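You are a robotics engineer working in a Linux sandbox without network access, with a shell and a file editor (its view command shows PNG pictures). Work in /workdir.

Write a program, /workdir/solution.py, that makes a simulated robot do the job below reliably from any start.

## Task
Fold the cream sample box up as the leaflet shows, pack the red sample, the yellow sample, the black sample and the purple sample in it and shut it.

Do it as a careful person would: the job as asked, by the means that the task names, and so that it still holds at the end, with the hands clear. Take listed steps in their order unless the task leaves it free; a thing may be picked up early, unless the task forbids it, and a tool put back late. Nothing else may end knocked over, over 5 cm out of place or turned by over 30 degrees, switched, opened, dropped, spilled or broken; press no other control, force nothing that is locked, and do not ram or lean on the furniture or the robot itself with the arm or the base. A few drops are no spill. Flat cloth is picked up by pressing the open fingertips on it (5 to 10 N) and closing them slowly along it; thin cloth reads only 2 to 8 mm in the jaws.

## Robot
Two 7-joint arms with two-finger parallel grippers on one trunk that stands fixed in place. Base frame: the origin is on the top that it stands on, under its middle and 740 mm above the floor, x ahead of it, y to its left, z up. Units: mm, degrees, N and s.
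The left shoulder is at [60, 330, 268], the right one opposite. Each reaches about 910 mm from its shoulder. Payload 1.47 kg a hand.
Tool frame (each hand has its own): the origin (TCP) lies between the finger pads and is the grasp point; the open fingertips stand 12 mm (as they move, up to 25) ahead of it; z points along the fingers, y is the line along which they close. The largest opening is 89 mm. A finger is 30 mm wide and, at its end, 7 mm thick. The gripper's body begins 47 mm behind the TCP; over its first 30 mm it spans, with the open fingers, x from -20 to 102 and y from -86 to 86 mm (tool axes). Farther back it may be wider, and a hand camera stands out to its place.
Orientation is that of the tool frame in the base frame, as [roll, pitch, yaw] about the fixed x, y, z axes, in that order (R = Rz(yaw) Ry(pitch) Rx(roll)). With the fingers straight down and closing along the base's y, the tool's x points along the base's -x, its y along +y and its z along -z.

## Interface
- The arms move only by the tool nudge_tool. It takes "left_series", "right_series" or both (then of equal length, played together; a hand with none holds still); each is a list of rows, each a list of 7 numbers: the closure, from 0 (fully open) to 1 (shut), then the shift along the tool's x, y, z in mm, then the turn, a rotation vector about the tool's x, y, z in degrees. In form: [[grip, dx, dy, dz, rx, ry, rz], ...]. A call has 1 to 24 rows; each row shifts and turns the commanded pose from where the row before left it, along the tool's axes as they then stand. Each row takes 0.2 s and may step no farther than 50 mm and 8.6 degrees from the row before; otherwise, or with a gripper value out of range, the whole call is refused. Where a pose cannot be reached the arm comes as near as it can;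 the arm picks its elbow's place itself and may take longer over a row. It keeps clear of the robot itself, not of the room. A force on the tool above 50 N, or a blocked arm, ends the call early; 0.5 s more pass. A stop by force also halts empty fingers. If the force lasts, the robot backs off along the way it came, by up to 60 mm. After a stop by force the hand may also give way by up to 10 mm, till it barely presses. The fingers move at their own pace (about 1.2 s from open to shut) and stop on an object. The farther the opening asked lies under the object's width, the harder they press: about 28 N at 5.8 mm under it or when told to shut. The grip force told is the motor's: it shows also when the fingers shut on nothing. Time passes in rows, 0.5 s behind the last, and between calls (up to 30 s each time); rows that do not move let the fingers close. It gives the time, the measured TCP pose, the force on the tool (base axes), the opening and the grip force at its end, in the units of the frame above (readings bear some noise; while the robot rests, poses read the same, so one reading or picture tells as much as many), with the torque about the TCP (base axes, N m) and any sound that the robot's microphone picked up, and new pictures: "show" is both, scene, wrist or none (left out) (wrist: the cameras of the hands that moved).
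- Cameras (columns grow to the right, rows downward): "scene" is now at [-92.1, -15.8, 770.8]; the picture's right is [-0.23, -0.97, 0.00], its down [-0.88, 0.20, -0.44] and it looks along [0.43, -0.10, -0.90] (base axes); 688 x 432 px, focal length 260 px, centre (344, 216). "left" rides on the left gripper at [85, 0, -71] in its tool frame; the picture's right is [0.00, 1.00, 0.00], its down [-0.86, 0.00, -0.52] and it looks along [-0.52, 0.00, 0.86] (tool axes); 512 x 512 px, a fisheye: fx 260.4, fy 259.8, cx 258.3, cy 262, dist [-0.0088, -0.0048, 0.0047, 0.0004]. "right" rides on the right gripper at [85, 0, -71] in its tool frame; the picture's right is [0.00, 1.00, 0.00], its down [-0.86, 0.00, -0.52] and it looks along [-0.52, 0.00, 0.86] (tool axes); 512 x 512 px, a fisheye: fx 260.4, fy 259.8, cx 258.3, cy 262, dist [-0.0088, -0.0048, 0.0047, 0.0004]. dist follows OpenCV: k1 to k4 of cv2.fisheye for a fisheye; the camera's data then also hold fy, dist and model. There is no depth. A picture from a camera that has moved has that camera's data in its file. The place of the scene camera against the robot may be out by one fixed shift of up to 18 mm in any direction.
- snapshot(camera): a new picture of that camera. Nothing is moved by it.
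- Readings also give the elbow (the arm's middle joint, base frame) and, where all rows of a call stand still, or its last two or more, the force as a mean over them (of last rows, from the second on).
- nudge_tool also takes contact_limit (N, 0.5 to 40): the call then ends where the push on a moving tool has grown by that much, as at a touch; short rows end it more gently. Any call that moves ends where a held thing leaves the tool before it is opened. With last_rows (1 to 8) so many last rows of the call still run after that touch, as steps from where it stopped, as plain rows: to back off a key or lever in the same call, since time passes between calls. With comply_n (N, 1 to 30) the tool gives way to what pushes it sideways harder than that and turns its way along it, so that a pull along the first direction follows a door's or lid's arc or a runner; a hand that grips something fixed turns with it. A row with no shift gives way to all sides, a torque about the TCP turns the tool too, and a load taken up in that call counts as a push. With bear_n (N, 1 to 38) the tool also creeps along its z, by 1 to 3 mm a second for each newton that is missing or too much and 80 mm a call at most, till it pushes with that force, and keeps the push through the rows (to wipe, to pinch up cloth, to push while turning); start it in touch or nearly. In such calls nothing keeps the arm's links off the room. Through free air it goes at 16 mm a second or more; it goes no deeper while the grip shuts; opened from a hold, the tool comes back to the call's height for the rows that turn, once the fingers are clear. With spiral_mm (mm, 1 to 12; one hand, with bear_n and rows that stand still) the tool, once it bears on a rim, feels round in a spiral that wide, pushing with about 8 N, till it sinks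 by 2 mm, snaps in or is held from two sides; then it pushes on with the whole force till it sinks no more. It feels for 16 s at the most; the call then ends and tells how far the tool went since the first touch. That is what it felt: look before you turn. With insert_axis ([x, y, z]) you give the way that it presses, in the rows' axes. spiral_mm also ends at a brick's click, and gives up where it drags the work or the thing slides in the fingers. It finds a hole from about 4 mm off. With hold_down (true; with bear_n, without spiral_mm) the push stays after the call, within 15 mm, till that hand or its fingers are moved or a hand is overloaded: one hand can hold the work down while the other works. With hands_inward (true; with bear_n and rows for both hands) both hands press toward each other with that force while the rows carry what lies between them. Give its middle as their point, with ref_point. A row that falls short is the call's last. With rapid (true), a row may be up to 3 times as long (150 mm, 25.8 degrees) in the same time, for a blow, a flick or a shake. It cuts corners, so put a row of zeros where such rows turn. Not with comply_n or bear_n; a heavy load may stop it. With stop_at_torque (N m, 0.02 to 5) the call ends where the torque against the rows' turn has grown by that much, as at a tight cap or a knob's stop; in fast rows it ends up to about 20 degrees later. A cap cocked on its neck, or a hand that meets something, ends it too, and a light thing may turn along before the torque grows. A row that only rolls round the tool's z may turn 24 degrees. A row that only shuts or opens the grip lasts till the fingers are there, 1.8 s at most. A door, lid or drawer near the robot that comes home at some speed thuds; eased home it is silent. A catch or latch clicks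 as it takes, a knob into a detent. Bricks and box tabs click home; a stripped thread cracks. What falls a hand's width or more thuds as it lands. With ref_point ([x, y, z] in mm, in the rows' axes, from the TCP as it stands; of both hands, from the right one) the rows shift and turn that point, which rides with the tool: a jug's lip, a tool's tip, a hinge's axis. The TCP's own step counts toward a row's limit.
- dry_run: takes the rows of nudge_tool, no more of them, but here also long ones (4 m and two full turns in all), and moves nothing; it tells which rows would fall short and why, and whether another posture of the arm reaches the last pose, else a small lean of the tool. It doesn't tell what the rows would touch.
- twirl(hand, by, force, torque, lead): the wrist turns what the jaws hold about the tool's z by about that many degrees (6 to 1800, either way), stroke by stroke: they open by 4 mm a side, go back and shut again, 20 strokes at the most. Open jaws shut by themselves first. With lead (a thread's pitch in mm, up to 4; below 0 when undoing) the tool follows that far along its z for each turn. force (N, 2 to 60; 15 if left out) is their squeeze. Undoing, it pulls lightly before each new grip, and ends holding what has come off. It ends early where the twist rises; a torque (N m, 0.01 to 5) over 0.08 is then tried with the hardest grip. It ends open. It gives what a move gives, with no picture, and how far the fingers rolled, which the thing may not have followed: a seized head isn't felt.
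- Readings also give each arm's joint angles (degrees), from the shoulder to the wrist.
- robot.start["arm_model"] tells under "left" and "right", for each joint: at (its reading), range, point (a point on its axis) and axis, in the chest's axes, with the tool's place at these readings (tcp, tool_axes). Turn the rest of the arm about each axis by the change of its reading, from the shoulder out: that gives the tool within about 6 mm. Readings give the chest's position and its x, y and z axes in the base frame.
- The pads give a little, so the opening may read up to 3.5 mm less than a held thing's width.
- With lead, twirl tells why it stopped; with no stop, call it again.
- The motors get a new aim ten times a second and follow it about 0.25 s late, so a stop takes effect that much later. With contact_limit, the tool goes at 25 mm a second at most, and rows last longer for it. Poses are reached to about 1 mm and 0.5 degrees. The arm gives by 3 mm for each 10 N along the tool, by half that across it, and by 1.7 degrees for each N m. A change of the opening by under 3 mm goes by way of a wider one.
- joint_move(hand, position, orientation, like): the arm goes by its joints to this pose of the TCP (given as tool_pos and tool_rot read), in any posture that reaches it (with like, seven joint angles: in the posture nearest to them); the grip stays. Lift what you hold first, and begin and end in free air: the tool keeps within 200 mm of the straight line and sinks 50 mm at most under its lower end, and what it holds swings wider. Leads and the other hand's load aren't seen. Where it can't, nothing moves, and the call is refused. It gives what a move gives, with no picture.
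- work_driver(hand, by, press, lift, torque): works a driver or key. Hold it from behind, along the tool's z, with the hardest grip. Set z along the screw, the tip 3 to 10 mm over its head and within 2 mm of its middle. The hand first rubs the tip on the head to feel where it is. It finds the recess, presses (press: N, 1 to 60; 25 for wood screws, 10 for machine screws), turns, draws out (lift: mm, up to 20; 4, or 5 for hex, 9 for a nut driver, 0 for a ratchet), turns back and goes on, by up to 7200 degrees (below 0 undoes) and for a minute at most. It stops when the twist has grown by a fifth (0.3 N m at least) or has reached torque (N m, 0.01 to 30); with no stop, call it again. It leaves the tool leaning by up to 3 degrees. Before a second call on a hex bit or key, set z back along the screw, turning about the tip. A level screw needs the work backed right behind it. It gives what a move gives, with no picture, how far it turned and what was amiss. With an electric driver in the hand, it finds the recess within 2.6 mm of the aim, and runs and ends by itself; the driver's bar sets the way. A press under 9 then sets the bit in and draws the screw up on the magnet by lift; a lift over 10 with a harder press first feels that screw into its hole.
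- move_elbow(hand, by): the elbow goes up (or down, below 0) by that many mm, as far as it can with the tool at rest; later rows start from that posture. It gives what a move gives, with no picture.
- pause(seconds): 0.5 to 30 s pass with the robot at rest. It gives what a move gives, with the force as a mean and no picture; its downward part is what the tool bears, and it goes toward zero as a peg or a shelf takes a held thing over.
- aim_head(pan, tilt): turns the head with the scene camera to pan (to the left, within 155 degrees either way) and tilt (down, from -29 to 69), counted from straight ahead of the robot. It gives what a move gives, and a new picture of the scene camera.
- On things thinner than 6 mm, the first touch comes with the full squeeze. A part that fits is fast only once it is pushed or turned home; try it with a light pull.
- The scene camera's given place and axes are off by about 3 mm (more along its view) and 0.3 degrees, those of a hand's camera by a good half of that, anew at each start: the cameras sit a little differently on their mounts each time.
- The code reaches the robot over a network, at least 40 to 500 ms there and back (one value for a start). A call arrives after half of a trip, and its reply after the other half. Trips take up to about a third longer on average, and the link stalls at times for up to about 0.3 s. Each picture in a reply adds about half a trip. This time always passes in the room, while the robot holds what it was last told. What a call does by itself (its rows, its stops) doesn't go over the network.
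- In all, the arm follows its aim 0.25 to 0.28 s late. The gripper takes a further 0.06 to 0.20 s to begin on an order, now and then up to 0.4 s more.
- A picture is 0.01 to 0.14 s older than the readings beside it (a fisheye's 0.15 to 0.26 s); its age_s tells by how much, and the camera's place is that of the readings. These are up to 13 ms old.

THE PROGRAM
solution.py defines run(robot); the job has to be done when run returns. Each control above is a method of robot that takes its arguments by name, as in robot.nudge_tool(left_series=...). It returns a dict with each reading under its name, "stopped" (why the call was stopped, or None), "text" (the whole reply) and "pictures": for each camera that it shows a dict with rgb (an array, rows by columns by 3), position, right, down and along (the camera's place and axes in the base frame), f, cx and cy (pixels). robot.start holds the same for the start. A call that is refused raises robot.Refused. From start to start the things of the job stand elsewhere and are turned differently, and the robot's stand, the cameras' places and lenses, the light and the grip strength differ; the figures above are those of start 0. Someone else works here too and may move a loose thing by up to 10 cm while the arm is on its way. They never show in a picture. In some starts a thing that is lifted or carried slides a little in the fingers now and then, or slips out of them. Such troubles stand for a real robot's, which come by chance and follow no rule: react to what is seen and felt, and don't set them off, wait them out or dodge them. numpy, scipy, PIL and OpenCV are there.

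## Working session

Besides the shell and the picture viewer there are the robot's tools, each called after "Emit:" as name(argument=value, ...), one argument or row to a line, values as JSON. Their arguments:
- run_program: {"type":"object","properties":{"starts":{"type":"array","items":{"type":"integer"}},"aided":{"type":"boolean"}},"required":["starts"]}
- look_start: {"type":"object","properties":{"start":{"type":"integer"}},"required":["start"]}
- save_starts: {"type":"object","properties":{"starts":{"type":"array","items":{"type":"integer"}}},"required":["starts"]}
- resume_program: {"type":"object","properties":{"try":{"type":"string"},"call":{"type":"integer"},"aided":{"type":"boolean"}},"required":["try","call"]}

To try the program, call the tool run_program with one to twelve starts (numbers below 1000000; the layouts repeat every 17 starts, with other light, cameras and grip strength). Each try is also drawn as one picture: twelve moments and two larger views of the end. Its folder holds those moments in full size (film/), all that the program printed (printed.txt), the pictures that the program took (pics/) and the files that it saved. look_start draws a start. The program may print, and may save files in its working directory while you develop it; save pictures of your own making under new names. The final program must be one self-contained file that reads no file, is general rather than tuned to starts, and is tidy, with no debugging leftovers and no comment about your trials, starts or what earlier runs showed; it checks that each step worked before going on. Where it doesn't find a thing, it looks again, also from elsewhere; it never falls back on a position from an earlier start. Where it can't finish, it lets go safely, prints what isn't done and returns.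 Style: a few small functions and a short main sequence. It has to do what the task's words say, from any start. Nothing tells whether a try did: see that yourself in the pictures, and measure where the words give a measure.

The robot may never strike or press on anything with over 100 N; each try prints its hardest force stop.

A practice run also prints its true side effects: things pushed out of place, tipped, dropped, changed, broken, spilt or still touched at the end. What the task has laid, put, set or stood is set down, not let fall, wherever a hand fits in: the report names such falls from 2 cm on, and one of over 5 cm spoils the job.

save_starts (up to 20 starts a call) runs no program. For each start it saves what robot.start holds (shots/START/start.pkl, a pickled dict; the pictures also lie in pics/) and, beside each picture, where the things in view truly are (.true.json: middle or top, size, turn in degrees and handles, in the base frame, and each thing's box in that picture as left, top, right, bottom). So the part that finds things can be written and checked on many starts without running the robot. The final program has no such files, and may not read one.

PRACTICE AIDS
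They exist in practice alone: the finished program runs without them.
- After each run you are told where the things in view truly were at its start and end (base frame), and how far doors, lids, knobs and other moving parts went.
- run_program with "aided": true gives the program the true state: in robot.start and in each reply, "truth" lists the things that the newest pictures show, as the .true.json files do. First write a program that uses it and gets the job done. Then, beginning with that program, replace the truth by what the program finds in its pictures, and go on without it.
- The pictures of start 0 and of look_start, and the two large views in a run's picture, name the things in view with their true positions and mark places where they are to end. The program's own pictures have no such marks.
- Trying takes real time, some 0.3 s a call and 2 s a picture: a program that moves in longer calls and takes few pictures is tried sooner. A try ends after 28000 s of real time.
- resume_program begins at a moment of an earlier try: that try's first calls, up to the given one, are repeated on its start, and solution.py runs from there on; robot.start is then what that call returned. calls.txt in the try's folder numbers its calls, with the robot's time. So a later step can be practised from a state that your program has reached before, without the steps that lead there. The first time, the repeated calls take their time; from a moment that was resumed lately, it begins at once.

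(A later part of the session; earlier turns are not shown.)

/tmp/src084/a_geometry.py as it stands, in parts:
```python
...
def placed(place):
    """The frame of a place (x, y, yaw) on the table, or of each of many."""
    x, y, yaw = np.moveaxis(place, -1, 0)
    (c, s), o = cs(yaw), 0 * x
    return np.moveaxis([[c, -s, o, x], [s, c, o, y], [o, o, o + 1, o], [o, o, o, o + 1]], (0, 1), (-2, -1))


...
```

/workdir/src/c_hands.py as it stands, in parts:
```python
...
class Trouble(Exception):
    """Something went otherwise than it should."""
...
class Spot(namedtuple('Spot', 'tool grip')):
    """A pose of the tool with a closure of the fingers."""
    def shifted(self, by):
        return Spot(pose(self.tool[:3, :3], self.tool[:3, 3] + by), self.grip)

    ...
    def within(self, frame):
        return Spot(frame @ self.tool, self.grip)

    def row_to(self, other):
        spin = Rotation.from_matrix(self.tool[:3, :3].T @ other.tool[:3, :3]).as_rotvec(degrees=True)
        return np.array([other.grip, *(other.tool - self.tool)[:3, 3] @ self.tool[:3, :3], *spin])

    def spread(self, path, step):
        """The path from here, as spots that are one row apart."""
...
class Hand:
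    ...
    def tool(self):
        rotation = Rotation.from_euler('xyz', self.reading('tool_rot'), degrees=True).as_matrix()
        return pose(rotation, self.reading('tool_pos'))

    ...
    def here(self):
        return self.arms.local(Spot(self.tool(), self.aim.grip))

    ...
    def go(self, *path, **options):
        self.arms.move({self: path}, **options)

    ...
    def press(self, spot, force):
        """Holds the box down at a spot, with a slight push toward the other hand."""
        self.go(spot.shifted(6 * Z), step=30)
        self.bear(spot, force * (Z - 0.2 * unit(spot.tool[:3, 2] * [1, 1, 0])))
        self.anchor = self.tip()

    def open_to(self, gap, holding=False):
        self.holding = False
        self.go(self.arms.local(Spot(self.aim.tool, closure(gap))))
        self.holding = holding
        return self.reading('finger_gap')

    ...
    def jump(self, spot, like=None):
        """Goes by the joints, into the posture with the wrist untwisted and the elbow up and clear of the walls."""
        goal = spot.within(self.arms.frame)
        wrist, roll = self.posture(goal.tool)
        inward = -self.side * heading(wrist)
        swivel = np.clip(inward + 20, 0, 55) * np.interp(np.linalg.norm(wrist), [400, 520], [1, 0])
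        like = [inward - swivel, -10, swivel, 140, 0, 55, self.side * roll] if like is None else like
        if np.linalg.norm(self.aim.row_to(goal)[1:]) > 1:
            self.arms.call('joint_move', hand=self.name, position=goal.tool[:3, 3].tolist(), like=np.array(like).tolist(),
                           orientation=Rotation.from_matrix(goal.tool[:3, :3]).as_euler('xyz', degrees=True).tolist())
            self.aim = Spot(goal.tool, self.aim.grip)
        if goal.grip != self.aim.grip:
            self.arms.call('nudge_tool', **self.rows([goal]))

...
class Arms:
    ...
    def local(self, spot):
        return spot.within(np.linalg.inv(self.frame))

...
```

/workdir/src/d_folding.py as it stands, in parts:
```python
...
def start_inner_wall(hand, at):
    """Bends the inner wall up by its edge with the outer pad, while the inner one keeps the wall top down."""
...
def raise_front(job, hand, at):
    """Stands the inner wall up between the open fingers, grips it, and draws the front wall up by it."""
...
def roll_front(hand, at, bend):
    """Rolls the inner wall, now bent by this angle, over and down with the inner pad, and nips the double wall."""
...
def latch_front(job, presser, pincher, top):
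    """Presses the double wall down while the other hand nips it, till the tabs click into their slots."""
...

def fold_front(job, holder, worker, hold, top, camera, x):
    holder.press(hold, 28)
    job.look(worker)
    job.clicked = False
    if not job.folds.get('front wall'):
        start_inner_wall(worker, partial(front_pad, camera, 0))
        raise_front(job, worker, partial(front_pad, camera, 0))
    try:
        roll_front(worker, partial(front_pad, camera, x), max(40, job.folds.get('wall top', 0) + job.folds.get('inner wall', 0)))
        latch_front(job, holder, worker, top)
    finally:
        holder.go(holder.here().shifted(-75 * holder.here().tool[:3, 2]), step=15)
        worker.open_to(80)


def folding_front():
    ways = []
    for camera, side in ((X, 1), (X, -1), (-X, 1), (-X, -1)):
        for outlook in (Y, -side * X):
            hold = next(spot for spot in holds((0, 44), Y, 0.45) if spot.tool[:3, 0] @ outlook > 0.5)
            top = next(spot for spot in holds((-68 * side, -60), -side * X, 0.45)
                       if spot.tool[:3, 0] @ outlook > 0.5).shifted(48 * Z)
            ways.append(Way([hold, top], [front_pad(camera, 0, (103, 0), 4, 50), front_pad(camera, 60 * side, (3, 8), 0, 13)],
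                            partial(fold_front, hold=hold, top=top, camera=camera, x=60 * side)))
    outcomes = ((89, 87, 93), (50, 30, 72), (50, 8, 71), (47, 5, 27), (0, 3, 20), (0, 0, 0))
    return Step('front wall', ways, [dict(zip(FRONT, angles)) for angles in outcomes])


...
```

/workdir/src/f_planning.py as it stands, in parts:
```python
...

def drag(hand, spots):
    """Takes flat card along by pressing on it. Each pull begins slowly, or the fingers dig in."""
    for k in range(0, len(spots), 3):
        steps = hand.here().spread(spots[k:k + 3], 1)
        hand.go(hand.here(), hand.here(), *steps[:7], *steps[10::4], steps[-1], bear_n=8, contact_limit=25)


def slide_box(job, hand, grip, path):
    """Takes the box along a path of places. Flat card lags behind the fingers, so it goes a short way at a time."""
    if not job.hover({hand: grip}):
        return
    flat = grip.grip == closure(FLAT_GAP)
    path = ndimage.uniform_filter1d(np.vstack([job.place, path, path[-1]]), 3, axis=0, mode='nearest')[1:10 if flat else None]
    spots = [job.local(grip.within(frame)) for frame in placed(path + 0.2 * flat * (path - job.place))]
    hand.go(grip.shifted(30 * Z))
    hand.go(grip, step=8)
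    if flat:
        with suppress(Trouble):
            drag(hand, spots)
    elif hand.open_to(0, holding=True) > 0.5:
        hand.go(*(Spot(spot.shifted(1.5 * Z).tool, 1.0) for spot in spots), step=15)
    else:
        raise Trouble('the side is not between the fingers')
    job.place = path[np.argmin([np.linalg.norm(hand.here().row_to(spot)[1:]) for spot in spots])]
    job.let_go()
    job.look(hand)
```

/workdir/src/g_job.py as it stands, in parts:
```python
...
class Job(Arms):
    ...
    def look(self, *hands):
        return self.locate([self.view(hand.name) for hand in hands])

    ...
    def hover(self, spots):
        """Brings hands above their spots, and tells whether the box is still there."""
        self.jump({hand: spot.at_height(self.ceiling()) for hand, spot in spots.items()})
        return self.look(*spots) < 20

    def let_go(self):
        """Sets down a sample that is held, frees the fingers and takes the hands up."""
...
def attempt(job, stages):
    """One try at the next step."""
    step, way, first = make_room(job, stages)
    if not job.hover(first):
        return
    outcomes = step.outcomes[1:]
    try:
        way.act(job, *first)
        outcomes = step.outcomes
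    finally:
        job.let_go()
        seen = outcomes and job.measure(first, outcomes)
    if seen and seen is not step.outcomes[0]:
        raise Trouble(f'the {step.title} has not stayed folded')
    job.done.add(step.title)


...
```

```bash
cd /workdir; for s in 5 7 2 1; do echo "-- $s"; grep -A3 'bear_n' runs/085_start$s/log.txt | grep -v '^--' | sed -e 's/: the force on.*//;s/nudge_tool//;s/.bear_n.*25}//;s/  */ /g' | grep -v '^#.*[0-9]} t' | tr '\n' ' ' | sed 's/#/\n#/g' | cut -c1-190 | head -8; done; grep -A8 SLIDE runs/085_start7/log.txt | head -9 | cut -c1-200
```

```text
-- 5

#28 {'l': 24, t=52.8 stopped in row 16 (left hand)  l tip[19.6 14.2 4.7] e[-27.4 -28.9 0.7] F[ 0. -0.2 0.9] g53.3/0.1 q[ 20 -5 42 159 6 39 -7]  T [181.2 110.4 -75.4]  
#35 {'l': 23, t=64.4 stopped in row 15 (left hand)  l tip[16.3 15.3 4.4] e[-25.2 -28.5 0.5] F[0.4 0.1 1. ] g53.8/0.4 q[ 11 -2 48 156 2 39 -4]  T [196.6 96.4 -74.9]  
#42 {'l': 23, t=77.7   l tip[31.5 46.9 3.7] e[ 0.3 -0.5 -0.2] F[-1.4 -2.8 8.4] g55.0/2.0 q[ 10 8 44 147 -14 42 -6]  T [231.2 77.2 -77.7]  
#43 {'l': 24, t=83.1   l tip[78.9 91.4 3.9] e[-1.2 1.2 -0. ] F[-2.8 -0.4 8.4] g54.4/1.8 q[ 12 18 40 136 -26 46 -10]  T [268.8 48.4 -80. ]  
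#44 {'l': 1, t=83.8   l tip[79.2 91.1 4. ] e[-0.9 0.9 0. ] F[-2.6 1.3 9.1] g54.4/1.7 q[ 13 18 40 135 -26 47 -10]  T [268.8 48. -80.2]  
#45 {'l': 23, t=89.0   l tip[113.9 134.8 4. ] e[ 2.3 -2.8 0.1] F[-1.1 -3. 7.2] g54.9/2.5 q[ 14 25 37 124 -29 51 -13]  T [302.6 28.2 -80.5]  
-- 7

#27 {'l': 24, t=59.6 stopped in row 18 (left hand)  l tip[20.3 27. 4.7] e[-18.3 -25.1 0.8] F[ 0.3 -0.1 2.1] g51.9/0.0 q[ 19 -5 43 159 5 39 -6]  T [183. 106.2 -97.9]  
#34 {'l': 24, t=74.5 stopped in row 19 (left hand)  l tip[21.7 29.6 4.2] e[-17.9 -22.5 0.3] F[0. 0.6 3.7] g54.8/0.6 q[ 12 2 47 152 -4 40 1]  T [206. 79.6 -97.3]  
#43 {'l': 24, t=92.0   l tip[27.8 55.3 3.1] e[-0. -1.9 -0.8] F[-3.5 -2.9 11.8] g56.0/2.3 q[ 13 14 42 140 -15 44 7]  T [246.8 44. -96.2]  
#44 {'l': 23, t=97.5   l tip[ 40.1 113.1 3.8] e[ 1.2 0.1 -0.1] F[-0.1 -3.9 9.7] g55.8/2.5 q[ 14 22 37 130 -20 49 6]  T [286.4 21.2 -95.6]  
#45 {'l': 22, t=102.7   l tip[ 31.6 166.7 3.7] e[-0.7 0.1 -0.2] F[-0.1 -3. 9.3] g55.8/2.5 q[ 13 27 34 122 -22 52 3]  T [323.6 17.2 -95.6]  
-- 2

#27 {'l': 22, t=59.7   l tip[-45.1 -28.9 3.6] e[ 0.4 0.1 -0.3] F[ 3.3 3.1 12.7] g55.5/2.4 q[ 21 -7 43 160 9 39 -2]  T [177. 122.6 62.5]  
#28 {'l': 24, t=65.2   l tip[-74.3 -87.5 2.3] e[-0. 0.3 -1.7] F[2.1 3.9 9.7] g55.8/1.6 q[ 19 8 40 147 -6 41 7]  T [210.4 79.2 62.1]  
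#29 {'l': 1, t=66.1   l tip[-75.9 -90.6 2.7] e[-0.2 -0.2 -1.2] F[0.8 2.2 5.8] g55.2/0.7 q[ 19 8 40 147 -7 41 8]  T [212.2 77.2 62.2]  
#30 {'l': 23, t=69.1 stopped in row 12 (left hand)  l tip[-83.4 -99.1 3.6] e[30.5 36.4 -0.3] F[ 0.4 -0.4 2.6] g54.9/0.2 q[ 20 10 40 145 -9 42 10]  T [216.4 67.6 62. ]  
-- 1

#27 {'l': 22, t=56.1   l tip[ 17.1 -52.2 4.2] e[-0.9 0.5 0.3] F[-0.5 1.1 8.5] g53.1/2.8 q[ 67 34 2 102 -3 57 -4]  T [ 222.2 -151.2 78.3]  
#28 {'l': 24, t=62.0   l tip[ 68.3 -93.6 4. ] e[0.7 0.1 0.1] F[-2.4 1. 7.9] g54.6/2.0 q[ 62 32 0 107 -4 55 -10]  T [ 252. -123.8 80.6]  
#29 {'l': 2, t=63.1   l tip[ 70.2 -96. 4. ] e[-0.2 0.5 0. ] F[-2. 2.4 8.9] g54.8/3.0 q[ 62 32 0 106 -4 56 -10]  T [ 254. -122.8 80.6]  
#30 {'l': 21, t=66.3 stopped in row 14 (left hand): the held thing left the tool; the commanded pose is now the measured one  l tip[ 81.1 -111.2 4. ] e[-17.1 28.3 0.1] F[ 2. -0.8 2.6] g58.2/
#32 {'l': 8, t=69.0 stopped in row 7 (left hand): the held thing left the tool; the commanded pose is now the measured one  l tip[ 88.6 -129.2 4.3] e[-9.6 10.2 0.4] F[ 1.2 -1. 2.9] g54.9/1.4
#34 {'l': 2, t=71.0   l tip[ 94.7 -137.6 3.6] e[-3.5 1.8 -0.4] F[-1.8 3.3 7.8] g55.2/1.7 q[ 57 33 -1 104 -2 56 -10]  T [ 288.6 -117. 85. ]  
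#41 {'l': 22, t=83.5   l tip[ 2.2 -51.7 3.5] e[-2.9 2.9 -0.4] F[0. 3.3 9.1] g55.2/2.2 q[57 38 2 97 -2 59 -4]  T [ 328.4 -122. 86.4]  
===== SLIDE left [ 4.2  3.  27.6] [ 0.8  0.6 -0.2] [388.5  40.6 262. ]
#22 joint_move {'hand': 'left', 'position': [166.0, 126.0, 135.0], 'like': [8.0, -10.0, 55.0, 140.0, 0.0, 55.0, 0.0], 'orientation': [180.0, 14.0, -63.0]} t=50.1 
    l tip[ -0.9  -1.1 111.4] e[ 237.9 -266.8 -188.6] F[-0.9 -0.4 -0.7] g89.0/0.1 q[ 29 -35  33 158  18  68 -17]
      T [163.  130.  -97.9] 
#23 nudge_tool {'l': 1} t=51.7 
    l tip[ -1.    0.1 110.8] e[-0.4  0.5 -0.5] F[ 0.7 -0.8  0.2] g54.6/0.1 q[ 29 -35  33 158  18  68 -16]
      T [163.  130.  -97.9] 
#24 snapshot {'camera': 'left'} t=51.7 
   LOOK ['l'] moved 0.3 err [-0.4  0.3 -0.1] | 
```

```bash
cd /workdir; cp /tmp/src084/f_planning.py src/f_planning.py; cat > /tmp/e.py <<'E'
import sys;sys.path.insert(0,'dev');from ed import *
cut(F,"def slide_box",None,'''def drag(hand, spots):
    """Takes a flat thing along by pressing on it. Each pull begins slowly, or the fingers dig in."""
    with suppress(Trouble):
        for k in range(0, len(spots), 3):
            steps = hand.here().spread(spots[k:k + 3], 1)
            hand.go(hand.here(), hand.here(), *steps[:7], *steps[11:-1:5], steps[-1], bear_n=8, contact_limit=25)


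def slide_box(job, hand, grip, path):
    """Takes the box along a path of places. Flat card lags behind the fingers, so it goes a short way at a time."""
    if not job.hover({hand: grip}):
        return
    flat = grip.grip == 1
    path = ndimage.uniform_filter1d(np.vstack([job.place, path, path[-1]]), 3, axis=0, mode='nearest')[1:10 if flat else None]
    spots = [job.local(grip.within(frame)) for frame in placed(path + 0.2 * flat * (path - job.place))]
    hand.go(grip.shifted(30 * Z))
    hand.go(grip, step=8)
    if flat:
        drag(hand, spots)
    elif hand.open_to(0, holding=True) > 0.5:
        hand.go(*(Spot(spot.shifted(1.5 * Z).tool, 1.0) for spot in spots), step=15)
    else:
        raise Trouble('the side is not between the fingers')
    job.place = path[np.argmin([np.linalg.norm(hand.here().row_to(spot)[1:]) for spot in spots])]
    job.let_go()
    job.look(hand)
''')
sub(G,"""    outcomes = step.outcomes[1:]
    try:
""","""    outcomes = step.outcomes[1:]
    try:
""")
E
python3 /tmp/e.py
cat > dev/t1.py <<'E'
STOP=lambda job:job.robot.time>1300 or sum('Setback' in b for b in BRIEF)>=5
E
grep -n "clicked" src/*.py
```

```text
src/c_hands.py:172:        self.robot, self.reply, self.place, self.clicked = robot, robot.start, np.array([250.0, 0, 0]), False
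src/c_hands.py:185:        self.clicked |= bool(re.search('heard.*click', self.reply['text']))
src/d_folding.py:155:        if not job.clicked:
src/d_folding.py:158:        if job.clicked:
src/d_folding.py:160:    raise Trouble('the tabs have not clicked home')
src/d_folding.py:166:    job.clicked = False
```

```bash
cd /workdir; grep -h -B1 'not clicked\|has not stayed' runs/0[78]*/brief.txt | grep -o 'fw=[0-9]*/[-0-9]* wt=[0-9]*/[-0-9]* iw=[0-9]*/[-0-9]*' | sed 's/=[0-9]*\//=/g' | sort | uniq -c | sort -k2 | head -50 | tr '\n' ';'; echo; grep -h 'heard' runs/08[34]*/log.txt | sort | uniq -c
```

```text
      1 fw=0 wt=9 iw=6;      1 fw=48 wt=8 iw=71;      1 fw=51 wt=32 iw=66;      1 fw=51 wt=57 iw=49;      1 fw=52 wt=17 iw=72;      1 fw=52 wt=17 iw=80;      2 fw=52 wt=18 iw=72;      1 fw=52 wt=19 iw=72;      1 fw=52 wt=19 iw=80;      1 fw=52 wt=20 iw=72;      2 fw=52 wt=21 iw=80;      1 fw=52 wt=22 iw=80;      2 fw=52 wt=23 iw=72;      4 fw=52 wt=24 iw=72;      2 fw=52 wt=39 iw=81;      1 fw=52 wt=40 iw=72;      1 fw=52 wt=40 iw=73;      1 fw=52 wt=40 iw=81;      3 fw=52 wt=41 iw=72;      3 fw=89 wt=93 iw=86;
     11     | heard: click, click
```

```bash
cd /workdir; cat > /tmp/e.py <<'E'
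import sys;sys.path.insert(0,'dev');from ed import *
sub(D,"""            return
    raise Trouble('the tabs have not clicked home')
""","""            return
""")
cut(D,"def fold_front","def folding_front",'''def fold_front(job, holder, worker, hold, top, camera, x):
    """Makes the double front wall. Unless it has latched, it springs back far enough to be seen."""
    holder.press(hold, 28)
    job.look(worker)
    job.clicked = False
    if not job.folds.get('front wall'):
        start_inner_wall(worker, partial(front_pad, camera, 0))
        raise_front(job, worker, partial(front_pad, camera, 0))
    with suppress(Trouble):
        roll_front(worker, partial(front_pad, camera, x), max(40, job.folds.get('wall top', 0) + job.folds.get('inner wall', 0)))
        latch_front(job, holder, worker, top)
    holder.go(holder.here().shifted(-75 * holder.here().tool[:3, 2]), step=15)
    worker.open_to(80)


''')
E
python3 /tmp/e.py; dev/mk
```

```text
68838 solution.py
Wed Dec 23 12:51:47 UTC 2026
```

Emit:
run_program(
  starts=[2,20,22,23,24,25,27,29,30,32,17,21],
  aided=true,
)

```text
start 2: the program ran to its end; ended at 829 s after 452 calls; force stops 2, the hardest at 56 N; side effects: none; picture: runs/086_start2/film.png
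truly, at the start (base frame, mm): cream sample box middle [168.0, 163.0, 2.0], turned 64.0 degrees; red sample middle [2.0, 597.0, 18.0], turned -79.0 degrees; cream sample box inside top [166.0, 163.0, 3.0], turned 64.0 degrees; yellow sample middle [17.0, 522.0, 18.0], turned -79.0 degrees; black sample middle [76.0, 612.0, 18.0], turned -79.0 degrees; purple sample middle [91.0, 537.0, 18.0], turned -79.0 degrees; cream sample box inner wall middle [294.0, 101.0, 2.0], turned to -0.0 degrees (shut 90.0, open 0.0); cream sample box wall top middle [271.0, 112.0, 2.0], turned to -0.0 degrees (shut 90.0, open 0.0); cream sample box front wall middle [248.0, 124.0, 2.0], turned to -0.0 degrees (shut 90.0, open 0.0); cream sample box right front ear middle [298.0, 221.0, 2.0], turned to -0.0 degrees (shut 90.0, open 0.0); cream sample box left front ear middle [203.0, 24.0, 2.0], turned to -0.0 degrees (shut 90.0, open 0.0); cream sample box right side middle [215.0, 261.0, 2.0], turned to 0.0 degrees (shut 90.0, open 0.0); cream sample box left side middle [120.0, 64.0, 2.0], turned to 0.0 degrees (shut 90.0, open 0.0); cream sample box right back ear middle [135.0, 299.0, 2.0], turned to 0.0 degrees (shut 90.0, open 0.0)
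truly, at the end (base frame, mm): cream sample box middle [259.0, -23.0, 2.0], turned -8.0 degrees; red sample middle [2.0, 597.0, 18.0], turned -79.0 degrees; cream sample box inside top [259.0, -21.0, 3.0], turned -8.0 degrees; yellow sample middle [17.0, 522.0, 18.0], turned -79.0 degrees; black sample middle [76.0, 612.0, 18.0], turned -79.0 degrees; purple sample middle [91.0, 537.0, 18.0], turned -79.0 degrees; cream sample box inner wall middle [248.0, -108.0, 60.0], turned to 72.5 degrees (shut 90.0, open 0.0); cream sample box right side middle [346.0, -35.0, 24.0], turned to 88.3 degrees (shut 90.0, open 0.0); cream sample box left side middle [173.0, -11.0, 24.0], turned to 89.5 degrees (shut 90.0, open 0.0); cream sample box left front ear middle [193.0, -79.0, 24.0], turned to 88.4 degrees (shut 90.0, open 0.0); cream sample box right front ear middle [309.0, -94.0, 25.0], turned to 88.3 degrees (shut 90.0, open 0.0); cream sample box wall top middle [246.0, -119.0, 39.0], turned to 2.8 degrees (shut 90.0, open 0.0); cream sample box right back ear middle [366.0, 50.0, 24.0], turned to -20.0 degrees (shut 90.0, open 0.0); cream sample box front wall middle [248.0, -103.0, 19.0], turned to 51.1 degrees (shut 90.0, open 0.0); cream sample box left back ear middle [174.0, 76.0, 24.0], turned to -25.0 degrees (shut 90.0, open 0.0); cream sample box back wall middle [271.0, 65.0, 2.0], turned to -0.0 degrees (shut 90.0, open 0.0)
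truly, parts that move: cream sample box inner wall turns from 90 (shut) to 0 (open) degrees: -0 at the start, -0 to 122.3 on the way, 72.5 at the end; cream sample box wall top turns from 90 (shut) to 0 (open) degrees: -0 at the start, -0.7 to 15 on the way, 2.8 at the end; cream sample box front wall turns from 90 (shut) to 0 (open) degrees: -0 at the start, -0.7 to 90.6 on the way, 51.1 at the end; cream sample box right front ear turns from 90 (shut) to 0 (open) degrees: -0 at the start, -45.2 to 155 on the way, 88.3 at the end; cream sample box left front ear turns from 90 (shut) to 0 (open) degrees: -0 at the start, -53 to 153.5 on the way, 88.4 at the end; cream sample box right side turns from 90 (shut) to 0 (open) degrees: 0 at the start, 0 to 150.8 on the way, 88.3 at the end; cream sample box left side turns from 90 (shut) to 0 (open) degrees: 0 at the start, 0 to 152.9 on the way, 89.5 at the end; cream sample box right back ear turns from 90 (shut) to 0 (open) degrees: 0 at the start, -45.2 to 0.2 on the way, -20 at the end
t=828.5 real=1259 Lbe=-25 Lfe=88 Ls=90 Rbe=-20 Rfe=88 Rs=88 fw=51 iw=72 wt=3

start 20: the program ran to its end; ended at 553 s after 341 calls; force stops 0; side effects: none; picture: runs/086_start20/film.png
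truly, at the start (base frame, mm): cream sample box middle [315.0, -196.0, 2.0], turned 89.0 degrees; red sample middle [304.0, 192.0, 18.0], turned -168.0 degrees; cream sample box inside top [313.0, -195.0, 3.0], turned 89.0 degrees; yellow sample middle [229.0, 175.0, 18.0], turned -168.0 degrees; black sample middle [320.0, 117.0, 18.0], turned -168.0 degrees; purple sample middle [246.0, 101.0, 18.0], turned -168.0 degrees; cream sample box wall top middle [430.0, -198.0, 2.0], turned to -0.0 degrees (shut 90.0, open 0.0); cream sample box front wall middle [404.0, -197.0, 2.0], turned to -0.0 degrees (shut 90.0, open 0.0); cream sample box inner wall middle [455.0, -198.0, 2.0], turned to -0.0 degrees (shut 90.0, open 0.0); cream sample box right front ear middle [408.0, -88.0, 2.0], turned to -0.0 degrees (shut 90.0, open 0.0); cream sample box left front ear middle [405.0, -306.0, 2.0], turned to -0.0 degrees (shut 90.0, open 0.0); cream sample box right side middle [317.0, -86.0, 2.0], turned to 0.0 degrees (shut 90.0, open 0.0); cream sample box left side middle [313.0, -305.0, 2.0], turned to 0.0 degrees (shut 90.0, open 0.0); cream sample box back wall middle [226.0, -194.0, 2.0], turned to -0.0 degrees (shut 90.0, open 0.0); cream sample box right back ear middle [228.0, -85.0, 2.0], turned to 0.0 degrees (shut 90.0, open 0.0); sample board middle [275.0, 146.0, 4.0], turned -168.0 degrees
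truly, at the end (base frame, mm): cream sample box middle [195.0, -215.0, 2.0], turned -32.0 degrees; red sample middle [304.0, 192.0, 18.0], turned -168.0 degrees; cream sample box inside top [196.0, -214.0, 3.0], turned -32.0 degrees; yellow sample middle [229.0, 175.0, 18.0], turned -168.0 degrees; black sample middle [320.0, 117.0, 18.0], turned -168.0 degrees; purple sample middle [246.0, 101.0, 18.0], turned -168.0 degrees; cream sample box right side middle [268.0, -260.0, 24.0], turned to 91.4 degrees (shut 90.0, open 0.0); cream sample box right back ear middle [279.0, -194.0, 23.0], turned to 92.5 degrees (shut 90.0, open 0.0); cream sample box right lid wing middle [357.0, -108.0, 18.0], turned to 92.8 degrees (shut 90.0, open 0.0); cream sample box wall top middle [162.0, -269.0, 47.0], turned to 78.5 degrees (shut 90.0, open 0.0); sample board middle [275.0, 146.0, 4.0], turned -168.0 degrees; cream sample box inner wall middle [164.0, -266.0, 26.0], turned to 100.4 degrees (shut 90.0, open 0.0); cream sample box front wall middle [160.0, -272.0, 24.0], turned to 89.5 degrees (shut 90.0, open 0.0); cream sample box back wall middle [242.0, -139.0, 2.0], turned to -0.1 degrees (shut 90.0, open 0.0)
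truly, parts that move: cream sample box wall top turns from 90 (shut) to 0 (open) degrees: -0 at the start, -0.4 to 80.5 on the way, 78.5 at the end; cream sample box front wall turns from 90 (shut) to 0 (open) degrees: -0 at the start, -0.2 to 90.7 on the way, 89.5 at the end; cream sample box inner wall turns from 90 (shut) to 0 (open) degrees: -0 at the start, -0 to 131.5 on the way, 100.4 at the end; cream sample box right front ear turns from 90 (shut) to 0 (open) degrees: -0 at the start, -46.8 to 154.4 on the way, 89.6 at the end; cream sample box left front ear turns from 90 (shut) to 0 (open) degrees: -0 at the start, -51.1 to 154.8 on the way, 89.6 at the end; cream sample box right side turns from 90 (shut) to 0 (open) degrees: 0 at the start, 0 to 151.3 on the way, 91.4 at the end; cream sample box left side turns from 90 (shut) to 0 (open) degrees: 0 at the start, 0 to 152.5 on the way, 91.6 at the end; cream sample box back wall turns from 90 (shut) to 0 (open) degrees: -0 at the start, -0.5 to 1.3 on the way, -0.1 at the end
t=552.5 real=925 Rbe=92 Rfe=90 Rs=91 Rw=93 fw=90 iw=100 wt=78

start 22: the program ran to its end; ended at 749 s after 492 calls; force stops 0; side effects: none; picture: runs/086_start22/film.png
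truly, at the start (base frame, mm): cream sample box middle [167.0, 125.0, 2.0], turned -76.0 degrees; red sample middle [239.0, -159.0, 18.0], turned 165.0 degrees; cream sample box inside top [168.0, 125.0, 3.0], turned -76.0 degrees; yellow sample middle [166.0, -140.0, 18.0], turned 165.0 degrees; black sample middle [220.0, -233.0, 18.0], turned 165.0 degrees; purple sample middle [146.0, -213.0, 18.0], turned 165.0 degrees; folded blue work t-shirt middle [189.0, -564.0, 29.0], turned -89.0 degrees; cream sample box right lid wing middle [361.0, 71.0, 2.0], turned to 0.0 degrees (shut 90.0, open 0.0); folded blue work t-shirt middle [206.0, -559.0, 9.0], turned -91.0 degrees; cream sample box right back ear middle [279.0, 40.0, 2.0], turned to 0.0 degrees (shut 90.0, open 0.0); blue work t-shirt middle [592.0, -533.0, 48.0], its own corners (two of the hem, then the upper outer ends) [[498.0, -541.0, 8.0], [602.0, -513.0, 6.0], [512.0, -662.0, 16.0], [523.0, -473.0, 5.0]], the middle of its top edge [703.0, -565.0, 8.0], 12% lying open; cream sample box lid flap middle [412.0, 186.0, 2.0], turned to 0.0 degrees (shut 90.0, open 0.0); cream sample box lid middle [335.0, 167.0, 2.0], turned to -0.0 degrees (shut 90.0, open 0.0); sample board middle [193.0, -186.0, 4.0], turned 165.0 degrees; white laundry tub middle [600.0, -555.0, 45.0], turned -90.0 degrees; cream sample box back wall middle [253.0, 146.0, 2.0], turned to -0.0 degrees (shut 90.0, open 0.0)
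truly, at the end (base frame, mm): cream sample box inside top [378.0, 51.0, 3.0], turned -168.0 degrees; sample box leaflet middle [502.0, 481.0, 133.0], turned -92.0 degrees; cream sample box wall top middle [364.0, 115.0, 47.0], turned to 81.3 degrees (shut 90.0, open 0.0); blue work t-shirt middle [592.0, -533.0, 48.0], its own corners (two of the hem, then the upper outer ends) [[498.0, -541.0, 8.0], [602.0, -513.0, 6.0], [512.0, -662.0, 16.0], [523.0, -473.0, 5.0]], the middle of its top edge [703.0, -565.0, 8.0], 12% lying open; cream sample box front wall middle [364.0, 118.0, 24.0], turned to 89.4 degrees (shut 90.0, open 0.0); cream sample box inner wall middle [365.0, 111.0, 25.0], turned to 97.7 degrees (shut 90.0, open 0.0); cream sample box lid flap middle [366.0, 107.0, 22.0], turned to 84.0 degrees (shut 90.0, open 0.0); cream sample box left side middle [461.0, 70.0, 24.0], turned to 91.5 degrees (shut 90.0, open 0.0); white laundry tub middle [600.0, -555.0, 45.0], turned -90.0 degrees; cream sample box lid middle [379.0, 46.0, 43.0], turned to 95.6 degrees (shut 90.0, open 0.0); cream sample box back wall middle [391.0, -14.0, 24.0], turned to 87.5 degrees (shut 90.0, open 0.0); sample board middle [191.0, -185.0, 4.0], turned 165.0 degrees
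truly, parts that move: cream sample box right lid wing turns from 90 (shut) to 0 (open) degrees: 0 at the start, 0 to 155.4 on the way, 89.6 at the end; cream sample box right back ear turns from 90 (shut) to 0 (open) degrees: 0 at the start, -37.9 to 157 on the way, 90 at the end; cream sample box lid flap turns from 90 (shut) to 0 (open) degrees: 0 at the start, 0 to 103.5 on the way, 84 at the end; cream sample box lid turns from 90 (shut) to 0 (open) degrees: -0 at the start, -2.8 to 95.6 on the way, 95.6 at the end; cream sample box back wall turns from 90 (shut) to 0 (open) degrees: -0 at the start, -0.5 to 90.6 on the way, 87.5 at the end; cream sample box left lid wing turns from 90 (shut) to 0 (open) degrees: 0 at the start, 0 to 157.2 on the way, 91.6 at the end; cream sample box left back ear turns from 90 (shut) to 0 (open) degrees: 0 at the start, -52.2 to 160.6 on the way, 90.5 at the end; cream sample box right side turns from 90 (shut) to 0 (open) degrees: 0 at the start, 0 to 149.1 on the way, 89.8 at the end
t=748.9 real=1257 Lfe=90 Ls=92 Lw=92 f=84 fw=89 iw=98 wt=81

start 23: the program ran to its end; ended at 762 s after 463 calls; force stops 0; side effects: none; picture: runs/086_start23/film.png
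truly, at the start (base frame, mm): cream sample box middle [293.0, -36.0, 2.0], turned 120.0 degrees; red sample middle [417.0, 221.0, 18.0], turned -2.0 degrees; cream sample box inside top [292.0, -36.0, 3.0], turned 120.0 degrees; yellow sample middle [493.0, 218.0, 18.0], turned -2.0 degrees; black sample middle [420.0, 296.0, 18.0], turned -2.0 degrees; purple sample middle [496.0, 293.0, 18.0], turned -2.0 degrees; sample board middle [457.0, 257.0, 4.0], turned -2.0 degrees; cream sample box front wall middle [370.0, 10.0, 2.0], turned to -0.0 degrees (shut 90.0, open 0.0); cream sample box wall top middle [393.0, 23.0, 2.0], turned to -0.0 degrees (shut 90.0, open 0.0); cream sample box left front ear middle [427.0, -83.0, 2.0], turned to -0.0 degrees (shut 90.0, open 0.0); cream sample box inner wall middle [415.0, 35.0, 2.0], turned to 0.0 degrees (shut 90.0, open 0.0); cream sample box left side middle [348.0, -130.0, 2.0], turned to -0.0 degrees (shut 90.0, open 0.0); folded blue work t-shirt middle [690.0, 532.0, 29.0], turned 46.0 degrees; folded blue work t-shirt middle [674.0, 541.0, 9.0], turned 44.0 degrees; cream sample box right front ear middle [317.0, 105.0, 2.0], turned to -0.0 degrees (shut 90.0, open 0.0); blue work t-shirt middle [382.0, 795.0, 48.0], its own corners (two of the hem, then the upper outer ends) [[454.0, 734.0, 8.0], [361.0, 789.0, 6.0], [530.0, 830.0, 16.0], [389.0, 704.0, 5.0]], the middle of its top edge [327.0, 896.0, 8.0], 12% lying open
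truly, at the end (base frame, mm): cream sample box inside top [350.0, 73.0, 3.0], turned -175.0 degrees; sample board middle [456.0, 261.0, 4.0], turned -3.0 degrees; cream sample box wall top middle [344.0, 138.0, 47.0], turned to 79.4 degrees (shut 90.0, open 0.0); cream sample box front wall middle [344.0, 141.0, 24.0], turned to 89.5 degrees (shut 90.0, open 0.0); cream sample box inner wall middle [345.0, 134.0, 26.0], turned to 99.6 degrees (shut 90.0, open 0.0); cream sample box lid flap middle [345.0, 129.0, 22.0], turned to 84.0 degrees (shut 90.0, open 0.0); cream sample box left side middle [435.0, 81.0, 24.0], turned to 91.5 degrees (shut 90.0, open 0.0); cream sample box lid middle [350.0, 67.0, 43.0], turned to 95.6 degrees (shut 90.0, open 0.0); folded blue work t-shirt middle [690.0, 532.0, 29.0], turned 46.0 degrees; folded blue work t-shirt middle [674.0, 541.0, 9.0], turned 44.0 degrees; cream sample box right side middle [264.0, 67.0, 24.0], turned to 91.1 degrees (shut 90.0, open 0.0)
truly, parts that move: cream sample box front wall turns from 90 (shut) to 0 (open) degrees: -0 at the start, -0.1 to 90.6 on the way, 89.5 at the end; cream sample box wall top turns from 90 (shut) to 0 (open) degrees: -0 at the start, -0 to 81.7 on the way, 79.4 at the end; cream sample box left front ear turns from 90 (shut) to 0 (open) degrees: -0 at the start, -50 to 154.4 on the way, 89.6 at the end; cream sample box inner wall turns from 90 (shut) to 0 (open) degrees: 0 at the start, 0 to 123.8 on the way, 99.6 at the end; cream sample box left side turns from 90 (shut) to 0 (open) degrees: -0 at the start, -0 to 152.2 on the way, 91.5 at the end; cream sample box right front ear turns from 90 (shut) to 0 (open) degrees: -0 at the start, -57.2 to 156.5 on the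 way, 89.6 at the end; cream sample box left back ear turns from 90 (shut) to 0 (open) degrees: 0 at the start, -50 to 158.5 on the way, 89.9 at the end; cream sample box left lid wing turns from 90 (shut) to 0 (open) degrees: 0 at the start, 0 to 157.9 on the way, 92.3 at the end
t=761.5 real=1256 Lfe=90 Ls=92 Lw=92 Rfe=90 f=84 fw=90 iw=100 l=96 wt=79

start 24: the program ran to its end; ended at 600 s after 419 calls; force stops 1, the hardest at 73 N; side effects: none; picture: runs/086_start24/film.png
truly, at the start (base frame, mm): cream sample box middle [163.0, 130.0, 2.0], turned -98.0 degrees; red sample middle [189.0, -238.0, 18.0], turned -11.0 degrees; cream sample box inside top [165.0, 130.0, 3.0], turned -98.0 degrees; yellow sample middle [264.0, -252.0, 18.0], turned -11.0 degrees; black sample middle [203.0, -163.0, 18.0], turned -11.0 degrees; purple sample middle [278.0, -177.0, 18.0], turned -11.0 degrees; cream sample box lid flap middle [413.0, 94.0, 2.0], turned to 0.0 degrees (shut 90.0, open 0.0); cream sample box lid middle [335.0, 106.0, 2.0], turned to -0.0 degrees (shut 90.0, open 0.0); cream sample box right lid wing middle [324.0, 8.0, 2.0], turned to 0.0 degrees (shut 90.0, open 0.0); cream sample box left lid wing middle [351.0, 203.0, 2.0], turned to 0.0 degrees (shut 90.0, open 0.0); cream sample box back wall middle [252.0, 118.0, 2.0], turned to -0.0 degrees (shut 90.0, open 0.0); cream sample box right back ear middle [236.0, 10.0, 2.0], turned to 0.0 degrees (shut 90.0, open 0.0); cream sample box left back ear middle [266.0, 225.0, 2.0], turned to 0.0 degrees (shut 90.0, open 0.0); sample board middle [234.0, -207.0, 4.0], turned -11.0 degrees; blue work t-shirt middle [592.0, -533.0, 48.0], its own corners (two of the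 hem, then the upper outer ends) [[498.0, -541.0, 8.0], [602.0, -513.0, 6.0], [512.0, -662.0, 16.0], [523.0, -473.0, 5.0]], the middle of its top edge [703.0, -565.0, 8.0], 12% lying open; white laundry tub middle [600.0, -555.0, 45.0], turned -90.0 degrees
truly, at the end (base frame, mm): cream sample box middle [367.0, -12.0, 2.0], turned -35.0 degrees; red sample middle [189.0, -238.0, 18.0], turned -11.0 degrees; cream sample box inside top [368.0, -10.0, 3.0], turned -35.0 degrees; yellow sample middle [264.0, -252.0, 18.0], turned -11.0 degrees; black sample middle [203.0, -163.0, 18.0], turned -11.0 degrees; purple sample middle [278.0, -177.0, 18.0], turned -11.0 degrees; cream sample box wall top middle [331.0, -64.0, 47.0], turned to 81.8 degrees (shut 90.0, open 0.0); cream sample box inner wall middle [333.0, -61.0, 25.0], turned to 97.1 degrees (shut 90.0, open 0.0); cream sample box right side middle [437.0, -61.0, 24.0], turned to 91.4 degrees (shut 90.0, open 0.0); cream sample box front wall middle [329.0, -67.0, 24.0], turned to 89.4 degrees (shut 90.0, open 0.0); cream sample box left lid wing middle [400.0, 180.0, 18.0], turned to 91.1 degrees (shut 90.0, open 0.0); cream sample box lid flap middle [505.0, 189.0, 17.0], turned to 60.1 degrees (shut 90.0, open 0.0); cream sample box right back ear middle [452.0, 6.0, 23.0], turned to 91.1 degrees (shut 90.0, open 0.0); cream sample box left side middle [296.0, 37.0, 24.0], turned to 91.5 degrees (shut 90.0, open 0.0); cream sample box left back ear middle [352.0, 74.0, 23.0], turned to 92.0 degrees (shut 90.0, open 0.0); cream sample box lid middle [465.0, 131.0, 2.0], turned to -0.0 degrees (shut 90.0, open 0.0)
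truly, parts that move: cream sample box lid flap turns from 90 (shut) to 0 (open) degrees: 0 at the start, 0 to 105.9 on the way, 60.1 at the end; cream sample box lid turns from 90 (shut) to 0 (open) degrees: -0 at the start, -0.3 to 0.2 on the way, -0 at the end; cream sample box right lid wing turns from 90 (shut) to 0 (open) degrees: 0 at the start, 0 to 159.1 on the way, 92.9 at the end; cream sample box left lid wing turns from 90 (shut) to 0 (open) degrees: 0 at the start, 0 to 156.1 on the way, 91.1 at the end; cream sample box back wall turns from 90 (shut) to 0 (open) degrees: -0 at the start, -0.4 to 1.6 on the way, 0 at the end; cream sample box right back ear turns from 90 (shut) to 0 (open) degrees: 0 at the start, -55.6 to 158.4 on the way, 91.1 at the end; cream sample box left back ear turns from 90 (shut) to 0 (open) degrees: 0 at the start, -55.3 to 159.8 on the way, 92 at the end; cream sample box left side turns from 90 (shut) to 0 (open) degrees: 0 at the start, 0 to 153.7 on the way, 91.5 at the end
t=599.3 real=1088 Lfe=90 Ls=92 Lw=91 Rbe=91 Rfe=90 Rs=91 f=60 fw=89 iw=97 wt=82

start 25: the program ran to its end; ended at 530 s after 340 calls; force stops 5, the hardest at 58 N; side effects: none; picture: runs/086_start25/film.png
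truly, at the start (base frame, mm): cream sample box middle [171.0, -131.0, 2.0], turned 140.0 degrees; red sample middle [297.0, 239.0, 18.0], turned 145.0 degrees; cream sample box inside top [170.0, -133.0, 3.0], turned 140.0 degrees; yellow sample middle [235.0, 282.0, 18.0], turned 145.0 degrees; black sample middle [254.0, 177.0, 18.0], turned 145.0 degrees; purple sample middle [191.0, 220.0, 18.0], turned 145.0 degrees; cream sample box left front ear middle [314.0, -132.0, 2.0], turned to -0.0 degrees (shut 90.0, open 0.0); cream sample box inner wall middle [262.0, -24.0, 2.0], turned to 0.0 degrees (shut 90.0, open 0.0); cream sample box wall top middle [245.0, -43.0, 2.0], turned to -0.0 degrees (shut 90.0, open 0.0); cream sample box front wall middle [229.0, -63.0, 2.0], turned to -0.0 degrees (shut 90.0, open 0.0); cream sample box left side middle [254.0, -202.0, 2.0], turned to 0.0 degrees (shut 90.0, open 0.0); sample board middle [244.0, 230.0, 4.0], turned 145.0 degrees; cream sample box right front ear middle [147.0, 9.0, 2.0], turned to -0.0 degrees (shut 90.0, open 0.0); cream sample box left back ear middle [197.0, -269.0, 2.0], turned to 0.0 degrees (shut 90.0, open 0.0); cream sample box right side middle [88.0, -61.0, 2.0], turned to 0.0 degrees (shut 90.0, open 0.0); cream sample box back wall middle [113.0, -200.0, 2.0], turned to -0.0 degrees (shut 90.0, open 0.0)
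truly, at the end (base frame, mm): cream sample box middle [313.0, -127.0, 2.0], turned 37.0 degrees; red sample middle [297.0, 239.0, 18.0], turned 145.0 degrees; cream sample box inside top [312.0, -125.0, 3.0], turned 37.0 degrees; yellow sample middle [235.0, 282.0, 18.0], turned 145.0 degrees; black sample middle [254.0, 177.0, 18.0], turned 145.0 degrees; purple sample middle [191.0, 220.0, 18.0], turned 145.0 degrees; cream sample box lid middle [209.0, 12.0, 2.0], turned to 0.1 degrees (shut 90.0, open 0.0); cream sample box right lid wing middle [287.0, 73.0, 2.0], turned to 0.2 degrees (shut 90.0, open 0.0); cream sample box left lid wing middle [128.0, -44.0, 2.0], turned to 0.9 degrees (shut 90.0, open 0.0); cream sample box lid flap middle [162.0, 76.0, 2.0], turned to 0.4 degrees (shut 90.0, open 0.0); cream sample box left back ear middle [227.0, -112.0, 23.0], turned to 91.0 degrees (shut 90.0, open 0.0); cream sample box back wall middle [259.0, -55.0, 2.0], turned to -0.1 degrees (shut 90.0, open 0.0); cream sample box right back ear middle [325.0, -42.0, 23.0], turned to 94.3 degrees (shut 90.0, open 0.0); sample board middle [244.0, 230.0, 4.0], turned 145.0 degrees; cream sample box left side middle [244.0, -178.0, 24.0], turned to 91.7 degrees (shut 90.0, open 0.0); cream sample box right side middle [382.0, -76.0, 24.0], turned to 91.6 degrees (shut 90.0, open 0.0)
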